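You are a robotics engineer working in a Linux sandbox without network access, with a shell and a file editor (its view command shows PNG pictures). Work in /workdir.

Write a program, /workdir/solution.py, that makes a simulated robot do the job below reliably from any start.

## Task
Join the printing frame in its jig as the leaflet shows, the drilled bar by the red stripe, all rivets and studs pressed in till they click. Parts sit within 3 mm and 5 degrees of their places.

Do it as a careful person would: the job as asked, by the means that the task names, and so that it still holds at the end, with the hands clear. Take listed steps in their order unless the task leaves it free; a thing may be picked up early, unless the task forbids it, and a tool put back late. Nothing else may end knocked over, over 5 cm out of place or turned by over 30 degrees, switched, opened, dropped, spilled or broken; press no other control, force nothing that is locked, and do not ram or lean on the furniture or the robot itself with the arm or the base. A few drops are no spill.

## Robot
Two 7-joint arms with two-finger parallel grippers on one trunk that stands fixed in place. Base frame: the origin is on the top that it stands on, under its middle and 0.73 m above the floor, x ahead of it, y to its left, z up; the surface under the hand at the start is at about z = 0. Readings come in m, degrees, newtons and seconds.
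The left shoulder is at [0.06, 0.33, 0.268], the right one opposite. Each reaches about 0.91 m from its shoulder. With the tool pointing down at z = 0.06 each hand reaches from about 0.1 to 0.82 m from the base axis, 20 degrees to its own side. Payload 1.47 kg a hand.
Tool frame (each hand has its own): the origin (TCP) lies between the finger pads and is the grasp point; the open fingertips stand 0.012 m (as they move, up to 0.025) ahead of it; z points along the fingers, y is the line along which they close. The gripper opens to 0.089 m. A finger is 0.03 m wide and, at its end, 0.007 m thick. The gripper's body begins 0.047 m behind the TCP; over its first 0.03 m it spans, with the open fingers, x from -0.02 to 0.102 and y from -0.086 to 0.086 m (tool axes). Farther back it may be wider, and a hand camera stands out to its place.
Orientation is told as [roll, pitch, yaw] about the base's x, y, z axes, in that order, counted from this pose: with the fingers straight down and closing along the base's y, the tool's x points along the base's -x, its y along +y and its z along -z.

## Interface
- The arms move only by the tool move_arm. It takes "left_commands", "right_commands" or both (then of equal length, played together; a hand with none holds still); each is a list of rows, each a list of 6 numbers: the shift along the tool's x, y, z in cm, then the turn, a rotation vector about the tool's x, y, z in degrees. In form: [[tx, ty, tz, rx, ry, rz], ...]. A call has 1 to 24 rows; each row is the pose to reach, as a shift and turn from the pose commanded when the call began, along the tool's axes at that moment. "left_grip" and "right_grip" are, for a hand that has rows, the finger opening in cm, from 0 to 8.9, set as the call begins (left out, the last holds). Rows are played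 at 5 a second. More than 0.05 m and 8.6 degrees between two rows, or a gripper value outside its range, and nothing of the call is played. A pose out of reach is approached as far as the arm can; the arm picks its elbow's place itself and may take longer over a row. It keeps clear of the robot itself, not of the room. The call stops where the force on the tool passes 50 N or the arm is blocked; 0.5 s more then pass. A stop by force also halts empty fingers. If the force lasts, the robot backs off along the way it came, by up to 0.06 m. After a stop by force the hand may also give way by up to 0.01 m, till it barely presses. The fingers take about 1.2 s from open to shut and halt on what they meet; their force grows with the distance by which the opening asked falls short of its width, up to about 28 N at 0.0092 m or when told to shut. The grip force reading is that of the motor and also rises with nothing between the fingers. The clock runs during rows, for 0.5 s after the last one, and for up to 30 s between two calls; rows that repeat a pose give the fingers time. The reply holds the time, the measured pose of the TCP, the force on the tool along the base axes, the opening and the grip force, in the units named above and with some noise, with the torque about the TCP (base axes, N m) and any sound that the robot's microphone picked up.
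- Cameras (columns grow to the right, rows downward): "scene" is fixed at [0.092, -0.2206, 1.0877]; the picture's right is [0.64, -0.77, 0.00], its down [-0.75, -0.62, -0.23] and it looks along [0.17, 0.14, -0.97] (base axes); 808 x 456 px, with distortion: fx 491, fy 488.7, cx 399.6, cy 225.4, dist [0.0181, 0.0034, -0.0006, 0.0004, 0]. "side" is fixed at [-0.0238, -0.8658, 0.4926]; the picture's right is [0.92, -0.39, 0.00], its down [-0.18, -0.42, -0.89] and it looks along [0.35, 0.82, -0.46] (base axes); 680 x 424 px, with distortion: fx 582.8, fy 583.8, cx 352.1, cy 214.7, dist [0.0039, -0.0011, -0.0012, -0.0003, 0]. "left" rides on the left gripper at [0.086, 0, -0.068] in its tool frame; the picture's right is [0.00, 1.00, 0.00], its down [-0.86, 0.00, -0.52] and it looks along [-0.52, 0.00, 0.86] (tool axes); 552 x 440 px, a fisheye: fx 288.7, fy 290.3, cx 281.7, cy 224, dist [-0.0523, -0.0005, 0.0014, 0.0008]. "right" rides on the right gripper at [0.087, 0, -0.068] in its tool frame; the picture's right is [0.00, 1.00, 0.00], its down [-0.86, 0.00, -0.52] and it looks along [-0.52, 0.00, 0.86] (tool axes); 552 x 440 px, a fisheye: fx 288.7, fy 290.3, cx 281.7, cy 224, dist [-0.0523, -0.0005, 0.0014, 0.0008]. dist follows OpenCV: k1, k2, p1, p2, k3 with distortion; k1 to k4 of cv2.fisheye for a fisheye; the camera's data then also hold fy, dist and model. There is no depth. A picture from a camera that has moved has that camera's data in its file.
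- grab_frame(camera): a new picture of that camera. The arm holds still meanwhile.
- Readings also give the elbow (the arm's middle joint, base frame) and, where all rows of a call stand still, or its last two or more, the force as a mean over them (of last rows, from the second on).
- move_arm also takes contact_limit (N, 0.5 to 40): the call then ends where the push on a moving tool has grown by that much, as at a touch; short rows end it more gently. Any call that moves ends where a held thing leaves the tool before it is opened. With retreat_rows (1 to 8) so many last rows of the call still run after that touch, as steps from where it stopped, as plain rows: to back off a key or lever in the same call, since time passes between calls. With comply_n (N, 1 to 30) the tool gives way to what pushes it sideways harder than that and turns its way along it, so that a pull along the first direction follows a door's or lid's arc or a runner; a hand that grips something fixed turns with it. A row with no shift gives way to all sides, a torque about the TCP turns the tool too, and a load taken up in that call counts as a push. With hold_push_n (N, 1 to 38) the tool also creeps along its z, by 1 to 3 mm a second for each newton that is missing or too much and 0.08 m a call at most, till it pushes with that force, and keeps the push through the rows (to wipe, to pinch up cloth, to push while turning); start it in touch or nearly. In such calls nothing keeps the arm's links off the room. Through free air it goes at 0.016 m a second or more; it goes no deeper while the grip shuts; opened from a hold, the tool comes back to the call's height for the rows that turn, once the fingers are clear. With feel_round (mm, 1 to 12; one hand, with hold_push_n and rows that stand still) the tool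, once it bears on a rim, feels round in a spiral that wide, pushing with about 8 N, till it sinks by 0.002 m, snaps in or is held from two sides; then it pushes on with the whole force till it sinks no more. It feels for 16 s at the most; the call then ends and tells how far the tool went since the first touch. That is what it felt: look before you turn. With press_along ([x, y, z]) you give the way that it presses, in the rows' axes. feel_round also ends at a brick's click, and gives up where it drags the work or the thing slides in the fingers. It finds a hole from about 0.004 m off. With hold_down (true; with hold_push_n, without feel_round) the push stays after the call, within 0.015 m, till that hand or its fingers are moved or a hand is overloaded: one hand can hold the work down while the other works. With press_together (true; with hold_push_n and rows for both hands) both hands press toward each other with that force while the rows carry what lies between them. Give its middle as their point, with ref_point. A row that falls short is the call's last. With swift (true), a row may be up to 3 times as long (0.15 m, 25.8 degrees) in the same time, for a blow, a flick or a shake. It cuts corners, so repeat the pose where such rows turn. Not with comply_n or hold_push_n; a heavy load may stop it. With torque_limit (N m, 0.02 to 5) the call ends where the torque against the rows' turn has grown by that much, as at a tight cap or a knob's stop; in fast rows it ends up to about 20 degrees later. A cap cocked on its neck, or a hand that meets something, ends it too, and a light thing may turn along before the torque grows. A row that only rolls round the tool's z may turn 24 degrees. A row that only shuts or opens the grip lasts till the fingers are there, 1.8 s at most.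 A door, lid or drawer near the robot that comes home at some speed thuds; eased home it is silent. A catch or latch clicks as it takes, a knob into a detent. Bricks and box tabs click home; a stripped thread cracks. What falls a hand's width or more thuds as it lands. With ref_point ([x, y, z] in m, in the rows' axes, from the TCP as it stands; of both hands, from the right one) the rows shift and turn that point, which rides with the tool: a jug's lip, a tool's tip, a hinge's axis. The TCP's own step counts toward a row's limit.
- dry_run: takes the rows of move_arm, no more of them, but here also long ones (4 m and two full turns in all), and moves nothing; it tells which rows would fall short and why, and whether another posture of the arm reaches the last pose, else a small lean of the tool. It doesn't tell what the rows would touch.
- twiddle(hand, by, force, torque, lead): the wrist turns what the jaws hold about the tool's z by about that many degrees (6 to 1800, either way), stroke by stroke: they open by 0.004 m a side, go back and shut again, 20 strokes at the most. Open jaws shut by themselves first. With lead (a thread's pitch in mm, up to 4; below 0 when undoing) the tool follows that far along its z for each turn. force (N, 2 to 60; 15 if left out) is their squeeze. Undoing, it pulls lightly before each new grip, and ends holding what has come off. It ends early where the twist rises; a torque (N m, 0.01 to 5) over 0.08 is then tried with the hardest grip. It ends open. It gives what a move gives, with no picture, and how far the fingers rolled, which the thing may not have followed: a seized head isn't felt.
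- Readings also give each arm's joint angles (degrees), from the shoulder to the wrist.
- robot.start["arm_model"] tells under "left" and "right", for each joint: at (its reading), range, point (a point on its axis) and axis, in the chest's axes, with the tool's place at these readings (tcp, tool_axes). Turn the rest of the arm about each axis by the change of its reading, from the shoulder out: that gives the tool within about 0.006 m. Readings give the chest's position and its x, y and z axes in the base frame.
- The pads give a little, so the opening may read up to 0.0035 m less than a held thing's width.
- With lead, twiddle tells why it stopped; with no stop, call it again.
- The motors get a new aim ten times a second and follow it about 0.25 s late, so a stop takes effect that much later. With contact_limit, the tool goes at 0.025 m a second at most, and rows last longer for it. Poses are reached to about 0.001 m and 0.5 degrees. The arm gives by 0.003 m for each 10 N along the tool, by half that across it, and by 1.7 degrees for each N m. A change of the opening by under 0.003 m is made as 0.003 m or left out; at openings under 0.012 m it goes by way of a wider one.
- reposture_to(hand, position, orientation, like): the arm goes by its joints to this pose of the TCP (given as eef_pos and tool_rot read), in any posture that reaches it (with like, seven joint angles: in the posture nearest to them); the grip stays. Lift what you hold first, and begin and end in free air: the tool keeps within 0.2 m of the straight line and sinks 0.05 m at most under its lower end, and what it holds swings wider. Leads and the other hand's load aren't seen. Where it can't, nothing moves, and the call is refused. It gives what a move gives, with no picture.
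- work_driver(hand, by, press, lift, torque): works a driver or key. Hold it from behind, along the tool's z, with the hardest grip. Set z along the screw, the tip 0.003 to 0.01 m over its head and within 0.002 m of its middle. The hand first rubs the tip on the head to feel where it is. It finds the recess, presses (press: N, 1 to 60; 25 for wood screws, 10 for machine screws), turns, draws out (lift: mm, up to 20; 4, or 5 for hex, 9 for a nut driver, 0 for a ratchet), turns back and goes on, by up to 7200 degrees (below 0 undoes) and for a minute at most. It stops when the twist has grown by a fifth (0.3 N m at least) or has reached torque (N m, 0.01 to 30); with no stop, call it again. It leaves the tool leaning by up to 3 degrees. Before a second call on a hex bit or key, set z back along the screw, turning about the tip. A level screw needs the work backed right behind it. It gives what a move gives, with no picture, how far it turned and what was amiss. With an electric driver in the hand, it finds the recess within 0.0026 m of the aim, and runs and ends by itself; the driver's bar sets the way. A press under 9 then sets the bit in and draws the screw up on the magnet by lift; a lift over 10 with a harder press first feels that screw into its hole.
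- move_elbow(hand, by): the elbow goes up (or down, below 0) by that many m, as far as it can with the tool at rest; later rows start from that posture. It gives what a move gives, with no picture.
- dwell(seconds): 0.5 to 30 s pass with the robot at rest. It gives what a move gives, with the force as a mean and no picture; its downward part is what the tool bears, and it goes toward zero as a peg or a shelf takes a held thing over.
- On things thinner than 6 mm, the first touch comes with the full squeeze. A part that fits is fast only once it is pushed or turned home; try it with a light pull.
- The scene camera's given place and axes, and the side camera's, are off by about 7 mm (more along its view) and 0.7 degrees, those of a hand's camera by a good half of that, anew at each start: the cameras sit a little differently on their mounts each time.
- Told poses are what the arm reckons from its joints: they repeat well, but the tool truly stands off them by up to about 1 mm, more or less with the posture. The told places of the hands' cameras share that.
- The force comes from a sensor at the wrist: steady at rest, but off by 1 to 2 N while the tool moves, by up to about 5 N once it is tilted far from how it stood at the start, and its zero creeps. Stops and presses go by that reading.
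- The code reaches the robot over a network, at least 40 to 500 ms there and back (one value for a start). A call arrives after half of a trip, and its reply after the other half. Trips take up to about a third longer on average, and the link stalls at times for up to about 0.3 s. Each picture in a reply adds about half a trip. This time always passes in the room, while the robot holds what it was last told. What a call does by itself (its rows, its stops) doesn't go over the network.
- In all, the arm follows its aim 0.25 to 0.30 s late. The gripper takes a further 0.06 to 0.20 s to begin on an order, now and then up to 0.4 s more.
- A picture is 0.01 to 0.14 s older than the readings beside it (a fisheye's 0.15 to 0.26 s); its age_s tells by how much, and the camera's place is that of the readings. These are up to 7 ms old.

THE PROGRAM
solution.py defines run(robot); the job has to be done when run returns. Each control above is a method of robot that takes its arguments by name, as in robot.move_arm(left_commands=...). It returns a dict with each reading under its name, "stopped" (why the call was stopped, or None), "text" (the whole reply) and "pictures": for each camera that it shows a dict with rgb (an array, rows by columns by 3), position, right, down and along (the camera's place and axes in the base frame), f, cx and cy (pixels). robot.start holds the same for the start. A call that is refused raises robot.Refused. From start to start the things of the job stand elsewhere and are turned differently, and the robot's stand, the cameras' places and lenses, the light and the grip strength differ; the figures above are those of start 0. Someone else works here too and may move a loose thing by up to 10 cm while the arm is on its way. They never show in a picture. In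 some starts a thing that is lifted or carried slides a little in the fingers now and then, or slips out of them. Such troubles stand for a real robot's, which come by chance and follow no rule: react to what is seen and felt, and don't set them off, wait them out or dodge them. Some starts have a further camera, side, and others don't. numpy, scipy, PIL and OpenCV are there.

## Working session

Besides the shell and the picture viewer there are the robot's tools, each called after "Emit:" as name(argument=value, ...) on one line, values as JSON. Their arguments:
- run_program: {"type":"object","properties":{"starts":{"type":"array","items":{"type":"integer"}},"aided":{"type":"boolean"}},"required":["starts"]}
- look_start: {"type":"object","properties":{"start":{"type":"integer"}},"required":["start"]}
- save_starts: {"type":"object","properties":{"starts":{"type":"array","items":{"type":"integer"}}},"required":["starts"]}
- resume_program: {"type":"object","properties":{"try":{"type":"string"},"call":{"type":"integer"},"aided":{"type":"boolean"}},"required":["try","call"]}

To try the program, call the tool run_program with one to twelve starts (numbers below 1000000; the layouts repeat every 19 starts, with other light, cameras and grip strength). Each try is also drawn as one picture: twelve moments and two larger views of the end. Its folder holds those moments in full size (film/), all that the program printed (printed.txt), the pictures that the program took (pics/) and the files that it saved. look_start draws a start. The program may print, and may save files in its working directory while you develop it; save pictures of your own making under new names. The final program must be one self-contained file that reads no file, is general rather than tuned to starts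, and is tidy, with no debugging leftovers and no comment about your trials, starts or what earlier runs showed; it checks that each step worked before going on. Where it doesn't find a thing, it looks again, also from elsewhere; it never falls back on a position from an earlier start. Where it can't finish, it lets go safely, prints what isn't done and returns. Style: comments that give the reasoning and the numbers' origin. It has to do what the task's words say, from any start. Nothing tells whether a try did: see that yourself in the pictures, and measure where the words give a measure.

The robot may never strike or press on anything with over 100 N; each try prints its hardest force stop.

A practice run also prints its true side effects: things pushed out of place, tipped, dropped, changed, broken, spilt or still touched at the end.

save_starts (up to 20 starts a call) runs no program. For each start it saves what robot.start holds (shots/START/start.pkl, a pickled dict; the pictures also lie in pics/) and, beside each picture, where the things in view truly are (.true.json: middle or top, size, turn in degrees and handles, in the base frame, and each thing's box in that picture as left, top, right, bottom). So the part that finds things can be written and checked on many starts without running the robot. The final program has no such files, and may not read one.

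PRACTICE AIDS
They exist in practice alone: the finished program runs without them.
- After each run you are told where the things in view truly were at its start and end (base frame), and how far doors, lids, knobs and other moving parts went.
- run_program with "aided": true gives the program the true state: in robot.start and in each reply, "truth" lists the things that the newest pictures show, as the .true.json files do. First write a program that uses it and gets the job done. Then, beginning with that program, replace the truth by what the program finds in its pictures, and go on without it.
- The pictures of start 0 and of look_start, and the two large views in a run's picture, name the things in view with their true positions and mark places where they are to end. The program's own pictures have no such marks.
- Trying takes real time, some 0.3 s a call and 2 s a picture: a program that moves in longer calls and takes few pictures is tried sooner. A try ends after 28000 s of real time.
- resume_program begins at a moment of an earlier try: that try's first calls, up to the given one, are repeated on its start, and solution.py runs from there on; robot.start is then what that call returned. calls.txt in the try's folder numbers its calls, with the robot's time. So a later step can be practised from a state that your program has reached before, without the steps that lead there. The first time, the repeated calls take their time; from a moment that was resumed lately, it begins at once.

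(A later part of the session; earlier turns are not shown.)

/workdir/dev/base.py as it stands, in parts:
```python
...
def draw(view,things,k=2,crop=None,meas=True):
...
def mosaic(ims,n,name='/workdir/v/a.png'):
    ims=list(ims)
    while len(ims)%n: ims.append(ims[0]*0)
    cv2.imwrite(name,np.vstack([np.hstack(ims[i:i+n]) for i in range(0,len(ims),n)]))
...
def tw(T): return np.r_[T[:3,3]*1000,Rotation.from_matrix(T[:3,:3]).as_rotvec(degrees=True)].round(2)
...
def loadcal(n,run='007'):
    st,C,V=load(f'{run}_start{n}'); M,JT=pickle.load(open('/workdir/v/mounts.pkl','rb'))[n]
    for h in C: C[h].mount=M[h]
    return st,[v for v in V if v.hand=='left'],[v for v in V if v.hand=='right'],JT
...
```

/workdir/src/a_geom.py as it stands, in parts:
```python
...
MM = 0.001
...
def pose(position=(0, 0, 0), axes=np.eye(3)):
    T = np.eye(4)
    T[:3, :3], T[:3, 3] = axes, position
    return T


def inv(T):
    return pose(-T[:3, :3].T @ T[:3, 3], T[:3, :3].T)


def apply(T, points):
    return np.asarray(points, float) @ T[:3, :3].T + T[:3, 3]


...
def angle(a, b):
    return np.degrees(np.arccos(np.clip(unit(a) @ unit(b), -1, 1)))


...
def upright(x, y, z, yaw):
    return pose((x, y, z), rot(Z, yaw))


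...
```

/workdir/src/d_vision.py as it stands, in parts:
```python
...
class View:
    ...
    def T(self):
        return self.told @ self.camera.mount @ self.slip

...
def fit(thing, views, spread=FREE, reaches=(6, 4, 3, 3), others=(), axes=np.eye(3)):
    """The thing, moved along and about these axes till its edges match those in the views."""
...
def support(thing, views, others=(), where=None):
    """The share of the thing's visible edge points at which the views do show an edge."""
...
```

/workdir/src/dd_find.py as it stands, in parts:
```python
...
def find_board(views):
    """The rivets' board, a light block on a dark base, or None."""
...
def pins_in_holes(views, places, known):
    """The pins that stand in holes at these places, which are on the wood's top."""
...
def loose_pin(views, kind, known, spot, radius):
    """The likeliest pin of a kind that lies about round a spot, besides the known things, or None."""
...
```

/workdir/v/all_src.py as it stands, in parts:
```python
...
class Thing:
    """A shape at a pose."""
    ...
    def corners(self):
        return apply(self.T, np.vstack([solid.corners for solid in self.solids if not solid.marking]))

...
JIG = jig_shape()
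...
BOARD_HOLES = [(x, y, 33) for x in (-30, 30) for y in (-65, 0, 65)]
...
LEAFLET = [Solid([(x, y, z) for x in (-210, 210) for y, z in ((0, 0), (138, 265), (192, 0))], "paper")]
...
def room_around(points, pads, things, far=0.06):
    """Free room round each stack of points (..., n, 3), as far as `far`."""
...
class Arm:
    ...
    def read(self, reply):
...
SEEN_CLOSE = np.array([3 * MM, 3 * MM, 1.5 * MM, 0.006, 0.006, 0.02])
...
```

View /workdir/v/a.png

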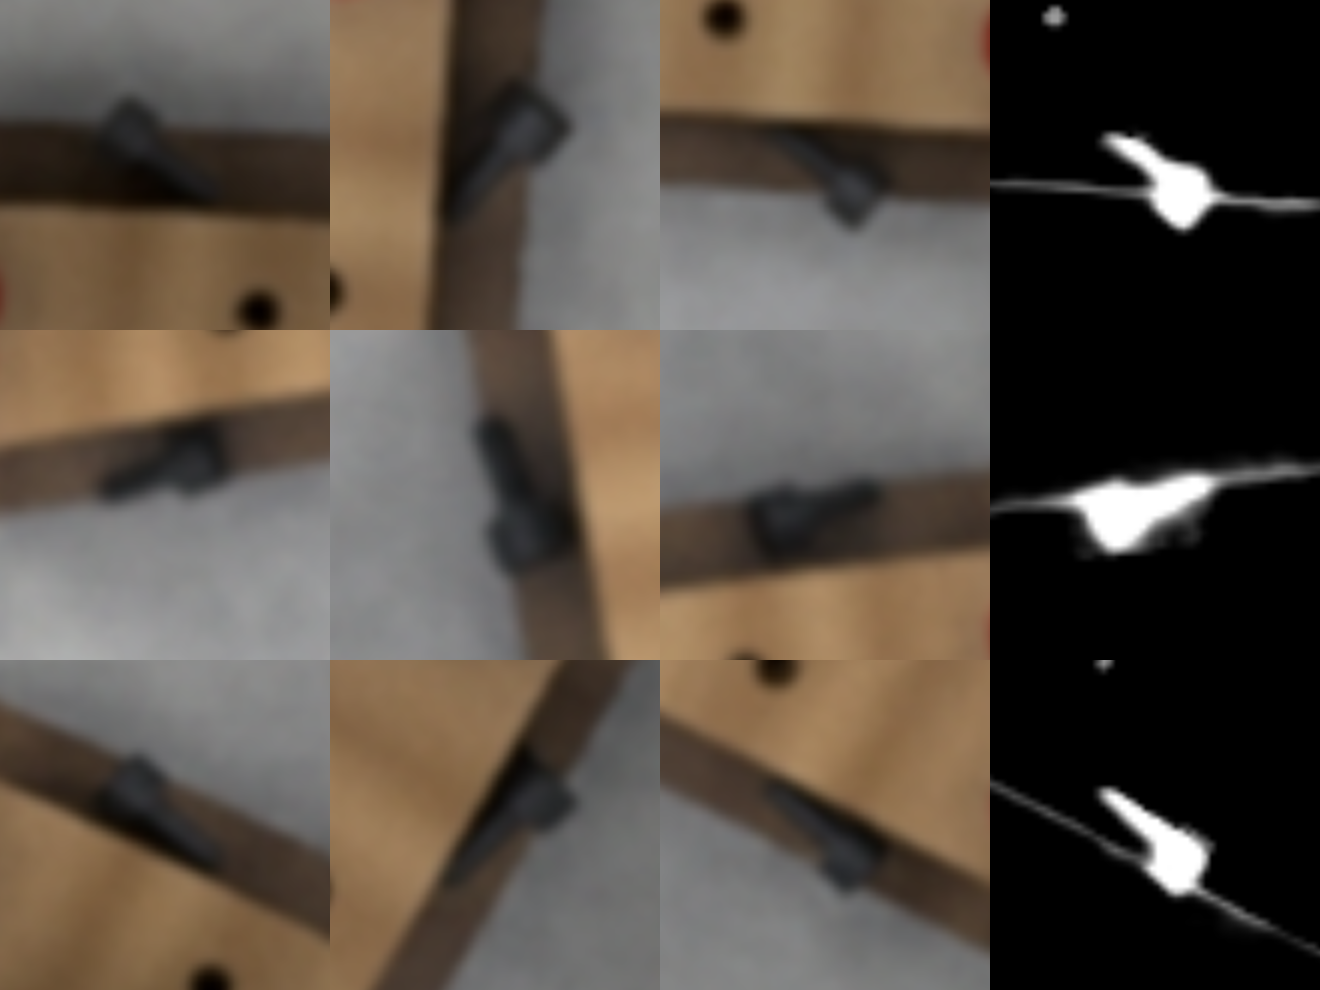

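```bash
cd /workdir; cat > dev/t14.py <<'EOF'
exec(open('/workdir/dev/base.py').read())
ims=[]; out={}
for n in (12,15,9,17):
    st,L,R,JT=loadcal(n); tr=[t for t in st['truth'] if 'push' in t['name']]
    t=[t for t in st['truth'] if 'leaflet' in t['name']][0]
    board=find_board(R[5:8]); jig=Thing('jig',JIG,JT['right'] if isinstance(JT,dict) else JT); leaf=Thing('leaflet',LEAFLET,upright(*t['centre'][:2],0,t['yaw'])@pose((0,-0.096,0)))
    studs=pins_in_holes(R[5:8],apply(board.T,np.array(BOARD_HOLES)*MM),[jig,board]); out[n]=[]
    for k in range(4):
        views=R[8+3*k:11+3*k]; c=(views[0].T[:3,3]+views[2].T[:3,3])/2
        t=min(tr,key=lambda t:np.linalg.norm(np.array(t['centre'][:2])-c[:2])); P=np.array(t['centre'])
        if t['tilt']==0: continue
        b=fit(board,views,SEEN_CLOSE,(8,5,3),[jig]+studs)
        print('==',n,t['centre'],t['tilt'],'board %.2f'%support(b,views,[jig]+studs),tw(inv(board.T)@b.T))
        known=[jig,b,leaf]+studs; pin=loose_pin(views,'rivet',known,P,0.045)
        if pin is None: print('NONE'); continue
        print('-> centre',np.round(apply(pin.T,[0,0,-0.00565])*1000,1),'tilt %.0f'%angle(pin.T[:3,2],Z),'low %.1f'%(pin.corners()[:,2].min()*1000),'gap %.1f'%(1000*room_around(pin.corners(),0,known)))
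        print('   second:',loose_pin(views,'rivet',known+[pin],P,0.045))
        out[n].append((pin.T,b.T,jig.T,leaf.T,[(s.kind,s.T) for s in studs]))
        if t['tilt']!=78 or P[2]>0.01: ims+=[draw(v,[pin,b],k=3,crop=(P,250)) for v in views]
mosaic(ims,6); pickle.dump(out,open('/workdir/v/pins.pkl','wb'))
EOF
python dev/t14.py | cut -c1-170
```

```text
== 12 [0.259, -0.222, 0.007] 78 board 0.79 [-0.38 -0.02 -0.4  -0.21  0.14 -0.01]
  pin [ 268. -225.    6.] [-0.93  0.33 -0.14] 0.83 [0.64 0.69] [ 264.15 -223.91    7.14] [-0.9   0.38 -0.21]
  pin [ 268. -223.   14.] [-0.81  0.21 -0.54] 0.72 [0.65 0.69] [ 264.14 -223.91    7.22] [-0.9   0.38 -0.21]
  pin [ 258. -223.    4.] [0.91 0.09 0.41] 0.69 [0.14 0.06] [ 262.64 -222.51    5.69] [0.89 0.05 0.46]
  pin [ 264. -223.    4.] [ 0.4  -0.25  0.88] 0.69 [0.2  0.14] [ 266.37 -225.55    8.9 ] [ 0.41 -0.19  0.89]
  pin [ 258. -219.    4.] [ 0.58 -0.81  0.13] 0.69 [0.11 0.1 ] [ 260.87 -223.69    4.66] [ 0.62 -0.78  0.11]
  pin [ 268. -231.   12.] [-0.75  0.62 -0.23] 0.66 [0.64 0.69] [ 264.23 -224.01    7.31] [-0.9   0.39 -0.21]
-> centre [ 259.1 -221.7    6. ] tilt 78 low -0.4 gap 11.8
   second: None
== 12 [0.257, -0.406, 0.007] 78 board 0.80 [ 0.18  0.03 -0.33  0.03 -0.17 -0.03]
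  pin [ 266. -401.    8.] [-0.85 -0.4  -0.35] 0.81 [0.72 0.74] [ 261.93 -402.92    7.51] [-0.87 -0.44 -0.22]
-> centre [ 257.  -405.4    6.3] tilt 77 low -0.2 gap 6.2
   second: None
== 12 [0.361, -0.225, 0.007] 78 board 0.81 [-0.67  0.33 -0.42 -0.1   0.22  0.02]
  pin [ 366. -230.   10.] [-0.48  0.82 -0.33] 0.74 [0.6  0.73] [ 364.01 -229.68    7.54] [-0.51  0.83 -0.22]
  pin [ 362. -224.    4.] [ 0.39 -0.48  0.78] 0.73 [0.11 0.24] [ 363.56 -226.37    6.52] [ 0.41 -0.57  0.71]
  pin [ 366. -236.    4.] [-0.43  0.9   0.08] 0.71 [0.61 0.74] [ 364.08 -229.75    7.46] [-0.51  0.83 -0.21]
-> centre [ 361.2 -225.     6.2] tilt 78 low -0.2 gap 10.6
   second: None
== 12 [0.351, -0.383, 0.016] 78 board 0.86 [-0.03  0.49 -0.45  0.02 -0.16 -0.06]
  pin [ 360. -390.   20.] [-0.75  0.62 -0.23] 0.77 [0.63 0.42] [ 355.55 -386.37   16.46] [-0.76  0.61 -0.23]
  pin [ 356. -390.   16.] [0.31 0.42 0.86] 0.75 [0.37 0.14] [ 358.15 -387.23   19.13] [0.26 0.46 0.85]
  pin [ 356. -392.   20.] [ 0.15  0.84 -0.52] 0.72 [0.24 0.02] [ 357.8  -386.36   15.67] [ 0.18  0.85 -0.49]
  pin [ 360. -388.   20.] [-0.57 -0.33 -0.76] 0.72 [0.37 0.08] [ 358.31 -390.2    16.17] [-0.48 -0.25 -0.84]
  pin [ 358. -394.   12.] [-0.7   0.69  0.18] 0.68 [0.19 0.2 ] [ 354.84 -390.57   11.64] [-0.64  0.74  0.18]
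  pin [ 356. -388.   22.] [ 0.04 -0.48 -0.88] 0.65 [0.3  0.03] [ 357.46 -389.44   15.47] [-0.06 -0.52 -0.85]
-> centre [ 351.3 -382.9   15.2] tilt 77 low 8.5 gap 0.1
  pin [ 362. -376.   14.] [ 0.21 -0.04  0.98] 0.5 [0.05 0.17] [ 361.23 -375.62   19.33] [ 0.16 -0.05  0.99]
  pin [ 362. -376.   14.] [-0.64  0.36  0.68] 0.47 [0.09 0.02] [ 358.72 -375.05   17.74] [-0.74  0.35  0.58]
  pin [ 362. -376.   14.] [-0.95  0.12 -0.29] 0.47 [0.07 0.1 ] [ 356.76 -375.28   13.23] [-0.91  0.16 -0.38]
  pin [ 362. -376.   14.] [0.29 0.65 0.7 ] 0.47 [0.06 0.  ] [ 363.49 -372.69   17.83] [0.26 0.66 0.7 ]
  pin [ 362. -376.   14.] [-0.3   0.94 -0.17] 0.45 [0.04 0.  ] [ 359.59 -370.38   14.  ] [-0.3   0.94 -0.18]
   second: None
== 15 [0.305, -0.297, 0.012] 51 board 0.74 [ 0.8   0.21 -0.34 -0.08  0.59  0.05]
  pin [ 300. -306.   14.] [ 0.39  0.69 -0.61] 0.83 [0.52 0.59] [ 302.39 -303.06   13.75] [ 0.38  0.67 -0.63]
  pin [ 310. -294.    4.] [-0.67 -0.49  0.56] 0.79 [0.21 0.33] [ 307.86 -297.61    7.76] [-0.7  -0.42  0.58]
  pin [ 300. -304.   12.] [0.37 0.14 0.92] 0.78 [0.25 0.15] [ 300.91 -303.56   15.54] [0.39 0.13 0.91]
  pin [ 306. -304.   18.] [-0.72  0.03 -0.7 ] 0.77 [0.2  0.09] [ 302.77 -303.84   15.9 ] [-0.69  0.02 -0.73]
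  pin [ 298. -308.   16.] [ 0.73  0.68 -0.05] 0.75 [0.33 0.25] [ 303.05 -303.49   15.26] [ 0.73  0.66 -0.16]
  pin [ 304. -304.   18.] [-0.48 -0.58 -0.66] 0.72 [0.31 0.  ] [ 299.65 -307.27   12.35] [-0.56 -0.38 -0.74]
-> centre [ 304.5 -299.3   10.2] tilt 51 low -1.4 gap -0.2
  pin [ 312. -300.    4.] [-0.75 -0.64  0.15] 0.55 [0.21 0.22] [ 306.93 -302.29    5.7 ] [-0.65 -0.76  0.05]
  pin [ 312. -300.    4.] [ 0.15 -0.31  0.94] 0.55 [0.13 0.22] [ 311.7  -299.94    9.09] [ 0.21 -0.38  0.9 ]
  pin [ 312. -300.    4.] [-0.64 -0.28  0.71] 0.53 [0.17 0.41] [ 307.29 -299.56    6.12] [-0.63 -0.36  0.69]
  pin [ 314. -300.   12.] [-0.89 -0.08 -0.45] 0.52 [0.09 0.11] [ 309.05 -300.51    9.14] [-0.88 -0.07 -0.46]
  pin [ 312. -300.    4.] [ 0.13 -0.97 -0.22] 0.51 [0.22 0.  ] [ 312.06 -302.44    1.5 ] [ 0.15 -0.97 -0.17]
  pin [ 312. -300.    4.] [-1.   -0.01 -0.04] 0.5 [0.01 0.24] [ 310.28 -300.1     4.68] [-0.99 -0.11  0.06]
   second: None
== 15 [0.358, -0.434, 0.015] 71 board 0.79 [ 1.64  0.97 -1.09 -0.13  0.06  0.08]
  pin [ 347. -433.   18.] [ 0.9  -0.28 -0.34] 0.94 [0.57 0.74] [ 352.6  -433.56   15.56] [ 0.85 -0.39 -0.35]
  pin [ 349. -433.   26.] [ 0.73 -0.34 -0.59] 0.74 [0.49 0.7 ] [ 352.63 -433.93   16.48] [ 0.85 -0.36 -0.39]
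  pin [ 347. -433.   12.] [ 0.21 -0.04  0.98] 0.73 [0.24 0.15] [ 349.17 -432.93   17.88] [ 0.15 -0.18  0.97]
  pin [ 353. -435.   20.] [-0.56  0.23 -0.79] 0.72 [0.23 0.16] [ 348.75 -432.62   16.9 ] [-0.64  0.17 -0.75]
  pin [ 347. -435.   18.] [ 0.19  0.61 -0.77] 0.71 [0.39 0.  ] [ 349.88 -429.96   13.37] [ 0.21  0.49 -0.84]
  pin [ 351. -435.   16.] [-0.32  0.59  0.74] 0.69 [0.32 0.02] [ 348.27 -430.54   19.8 ] [-0.35  0.5   0.79]
-> centre [ 357.4 -435.7   13.6] tilt 69 low 5.4 gap 0.4
   second: None
== 15 [0.389, -0.294, 0.016] 78 board 0.81 [ 0.95  0.52 -0.36  0.12  0.45  0.19]
  pin [ 380. -299.   18.] [ 0.91  0.39 -0.15] 0.89 [0.7 0.7] [ 383.66 -298.03   15.82] [ 0.92  0.34 -0.2 ]
-> centre [ 388.9 -296.1   14.7] tilt 79 low 8.2 gap 0.1
   second: None
== 15 [0.358, -0.434, 0.015] 71 board 0.79 [ 1.84  0.82 -0.79  0.11  0.05  0.17]
  pin [ 349. -433.   18.] [ 0.9  -0.28 -0.34] 0.91 [0.52 0.73] [ 352.52 -433.31   16.09] [ 0.87 -0.39 -0.32]
  pin [ 351. -433.   20.] [-0.56  0.23 -0.79] 0.77 [0.25 0.03] [ 348.75 -432.28   16.52] [-0.59  0.09 -0.8 ]
  pin [ 343. -429.   14.] [ 0.86 -0.48 -0.18] 0.75 [0.41 0.73] [ 351.77 -433.84   14.75] [ 0.91 -0.35 -0.23]
  pin [ 349. -429.   22.] [ 0.04 -0.48 -0.88] 0.72 [0.26 0.23] [ 349.32 -432.74   14.  ] [-0.06 -0.34 -0.94]
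  pin [ 349. -433.   20.] [ 0.56  0.2  -0.8 ] 0.71 [0.39 0.01] [ 352.3  -432.66   15.18] [ 0.31  0.18 -0.93]
  pin [ 351. -435.   18.] [-0.48  0.82 -0.33] 0.71 [0.3  0.03] [ 348.4  -429.96   17.18] [-0.47  0.81 -0.35]
-> centre [ 357.4 -435.5   14.3] tilt 71 low 6.5 gap 0.4
   second: None
== 9 [0.285, -0.167, 0.016] 180 board 0.86 [-0.09 -0.14 -0.03 -0.2  -0.06 -0.02]
  pin [ 286. -166.    6.] [-0. -0.  1.] 0.84 [0.81 0.63] [ 284.53 -167.12   10.13] [-0.   -0.01  1.  ]
-> centre [ 284.5 -167.2   15.8] tilt 179 low 0.4 gap 13.4
  pin [ 242. -124.   20.] [-0.96 -0.22 -0.19] 0.45 [0.05 0.06] [ 237.23 -123.53   18.8 ] [-0.94 -0.33 -0.09]
   second: None
== 9 [0.301, -0.33, 0.012] 110 board 0.78 [ 0.27 -0.24 -0.33 -0.02 -0.33  0.05]
  pin [ 306. -341.    6.] [-0.31  0.82  0.49] 0.83 [0.55 0.47] [ 302.23 -335.72    9.78] [-0.23  0.86  0.46]
  pin [ 300. -341.   10.] [ 0.78  0.55 -0.3 ] 0.8 [0.42 0.14] [ 306.11 -336.26    8.97] [ 0.81  0.48 -0.35]
  pin [ 306. -339.   14.] [-0.43  0.9   0.08] 0.79 [0.37 0.51] [ 303.75 -335.29   12.68] [-0.44  0.89  0.11]
  pin [ 308. -341.   12.] [-0.82  0.42 -0.39] 0.73 [0.17 0.1 ] [ 303.44 -339.68    9.14] [-0.8   0.4  -0.43]
  pin [ 298. -339.    4.] [0.57 0.01 0.82] 0.73 [0.21 0.21] [ 302.53 -338.68    9.15] [ 0.51 -0.16  0.85]
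  pin [ 308. -337.    4.] [-0.93  0.33 -0.14] 0.69 [0.16 0.19] [ 304.24 -336.49    2.82] [-0.91  0.36 -0.21]
-> centre [ 300.9 -330.9   12.4] tilt 117 low -1.1 gap 4.1
  pin [ 312. -331.    6.] [-0.73  0.54  0.43] 0.51 [0.14 0.25] [ 306.84 -330.37    6.94] [-0.65  0.63  0.42]
  pin [ 314. -335.   10.] [-0.82  0.42 -0.39] 0.51 [0.09 0.1 ] [ 310.09 -333.84    7.44] [-0.78  0.5  -0.36]
  pin [ 312. -331.    4.] [-0.96 -0.22 -0.19] 0.48 [0.05 0.1 ] [ 306.73 -331.13    3.02] [-0.93 -0.2  -0.32]
  pin [ 312. -331.    4.] [0.47 0.76 0.45] 0.47 [0.07 0.  ] [ 313.85 -326.31    7.21] [0.56 0.68 0.47]
  pin [ 312. -331.    4.] [ 0.25  0.96 -0.11] 0.47 [0.05 0.  ] [ 312.32 -325.1     3.8 ] [ 0.27  0.96 -0.1 ]
  pin [ 312. -331.    4.] [-0. -0.  1.] 0.47 [0.07 0.33] [ 309.35 -330.44    5.94] [ 0.05 -0.05  1.  ]
   second: None
== 9 [0.397, -0.364, 0.007] 78 board 0.86 [ 0.28 -0.1   0.05 -0.13 -0.36  0.04]
  pin [ 400. -375.    8.] [-0.1   1.   -0.02] 0.85 [0.84 0.84] [ 397.72 -369.31    7.72] [-0.1   0.97 -0.21]
-> centre [ 397.1 -363.8    6.5] tilt 78 low 0.0 gap 23.1
  pin [ 404. -365.    4.] [-0.83 -0.54 -0.1 ] 0.47 [0.07 0.15] [ 399.68 -367.99    4.07] [-0.82 -0.53 -0.23]
  pin [ 404. -365.    4.] [-0.42 -0.63  0.65] 0.45 [0.06 0.14] [ 401.24 -366.8     7.85] [-0.26 -0.69  0.67]
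  pin [ 404. -365.    4.] [-0. -0.  1.] 0.45 [0.04 0.27] [ 402.76 -364.94    7.58] [ 0.09 -0.01  1.  ]
   second: None
== 17 [0.26, -0.405, 0.011] 105 board 0.78 [ 0.22 -0.03 -0.01 -0.04 -0.07 -0.06]
  pin [ 261. -418.    8.] [-0.01  0.92  0.39] 0.88 [0.64 0.52] [ 258.97 -411.07    9.86] [0.09 0.92 0.38]
  pin [ 261. -418.    8.] [-0.3   0.94 -0.17] 0.86 [0.57 0.24] [ 258.19 -410.77    8.8 ] [-0.24  0.97 -0.1 ]
  pin [ 255. -416.    6.] [0.92 0.3  0.26] 0.81 [0.49 0.13] [ 262.96 -413.31   10.4 ] [0.91 0.26 0.33]
  pin [ 257. -416.   10.] [ 0.6   0.66 -0.46] 0.78 [0.36 0.13] [ 260.9  -412.11    7.69] [ 0.67  0.72 -0.2 ]
  pin [ 259. -410.    4.] [ 0.4  -0.25  0.88] 0.77 [0.26 0.18] [ 260.09 -411.87    8.17] [ 0.45 -0.27  0.85]
  pin [ 257. -412.    4.] [0.17 0.82 0.55] 0.76 [0.41 0.62] [ 258.08 -407.74    5.66] [0.11 0.83 0.54]
-> centre [ 259.5 -405.9   12. ] tilt 112 low -0.7 gap 4.5
  pin [ 263. -404.    4.] [0.57 0.01 0.82] 0.59 [0.24 0.13] [ 265.53 -406.12    9.03] [0.66 0.11 0.75]
  pin [ 269. -408.   10.] [-0.68 -0.69 -0.25] 0.56 [0.18 0.11] [ 263.94 -412.09    6.93] [-0.59 -0.74 -0.32]
  pin [ 269. -408.   12.] [-0.6   0.64 -0.48] 0.56 [0.09 0.21] [ 265.9  -405.79   10.11] [-0.56  0.65 -0.51]
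  pin [ 271. -410.   10.] [0.04 0.6  0.8 ] 0.56 [0.07 0.15] [ 270.8  -406.93   13.89] [0.   0.57 0.82]
  pin [ 269. -408.    4.] [ 0.99 -0.03  0.16] 0.56 [0.05 0.04] [ 272.72 -409.55    4.93] [ 0.98 -0.2   0.08]
  pin [ 271. -410.   12.] [-0.52  0.79  0.33] 0.55 [0.14 0.52] [ 268.19 -408.47   11.98] [-0.46  0.87  0.19]
   second: None
== 17 [0.272, -0.208, 0.007] 78 board 0.91 [-0.4  -0.19  0.16 -0.16 -0.17 -0.02]
  pin [ 277. -221.    8.] [-0.3   0.94 -0.17] 0.88 [0.83 0.79] [ 273.93 -213.14    7.79] [-0.33  0.92 -0.21]
-> centre [ 272.1 -207.9    6.6] tilt 78 low 0.1 gap 32.0
  pin [ 279. -207.    4.] [0.57 0.01 0.82] 0.47 [0.02 0.  ] [ 281.5  -206.1     8.36] [ 0.58 -0.03  0.81]
   second: None
== 17 [0.354, -0.436, 0.016] 78 board 0.83 [ 0.04  0.04 -0.03 -0.07 -0.15 -0.01]
  pin [ 361. -445.   20.] [-0.75  0.62 -0.23] 0.83 [0.73 0.56] [ 357.49 -440.14   16.91] [-0.73  0.66 -0.19]
  pin [ 357. -445.   14.] [0.31 0.42 0.86] 0.79 [0.37 0.13] [ 360.12 -441.06   19.51] [0.3  0.43 0.85]
  pin [ 359. -447.   18.] [-0.03  0.74 -0.67] 0.78 [0.39 0.  ] [ 360.96 -440.95   13.5 ] [ 0.05  0.56 -0.83]
  pin [ 363. -443.   24.] [-0.52 -0.09 -0.85] 0.75 [0.33 0.05] [ 361.01 -443.69   17.55] [-0.44 -0.25 -0.86]
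  pin [ 359. -439.   14.] [-0.75  0.62 -0.23] 0.72 [0.35 0.48] [ 355.97 -436.69   11.23] [-0.74  0.65 -0.18]
  pin [ 357. -443.   20.] [ 0.56  0.2  -0.8 ] 0.7 [0.42 0.  ] [ 361.48 -441.78   13.53] [ 0.41  0.12 -0.9 ]
-> centre [ 353.4 -436.4   15.8] tilt 79 low 9.2 gap 0.4
   second: None
```

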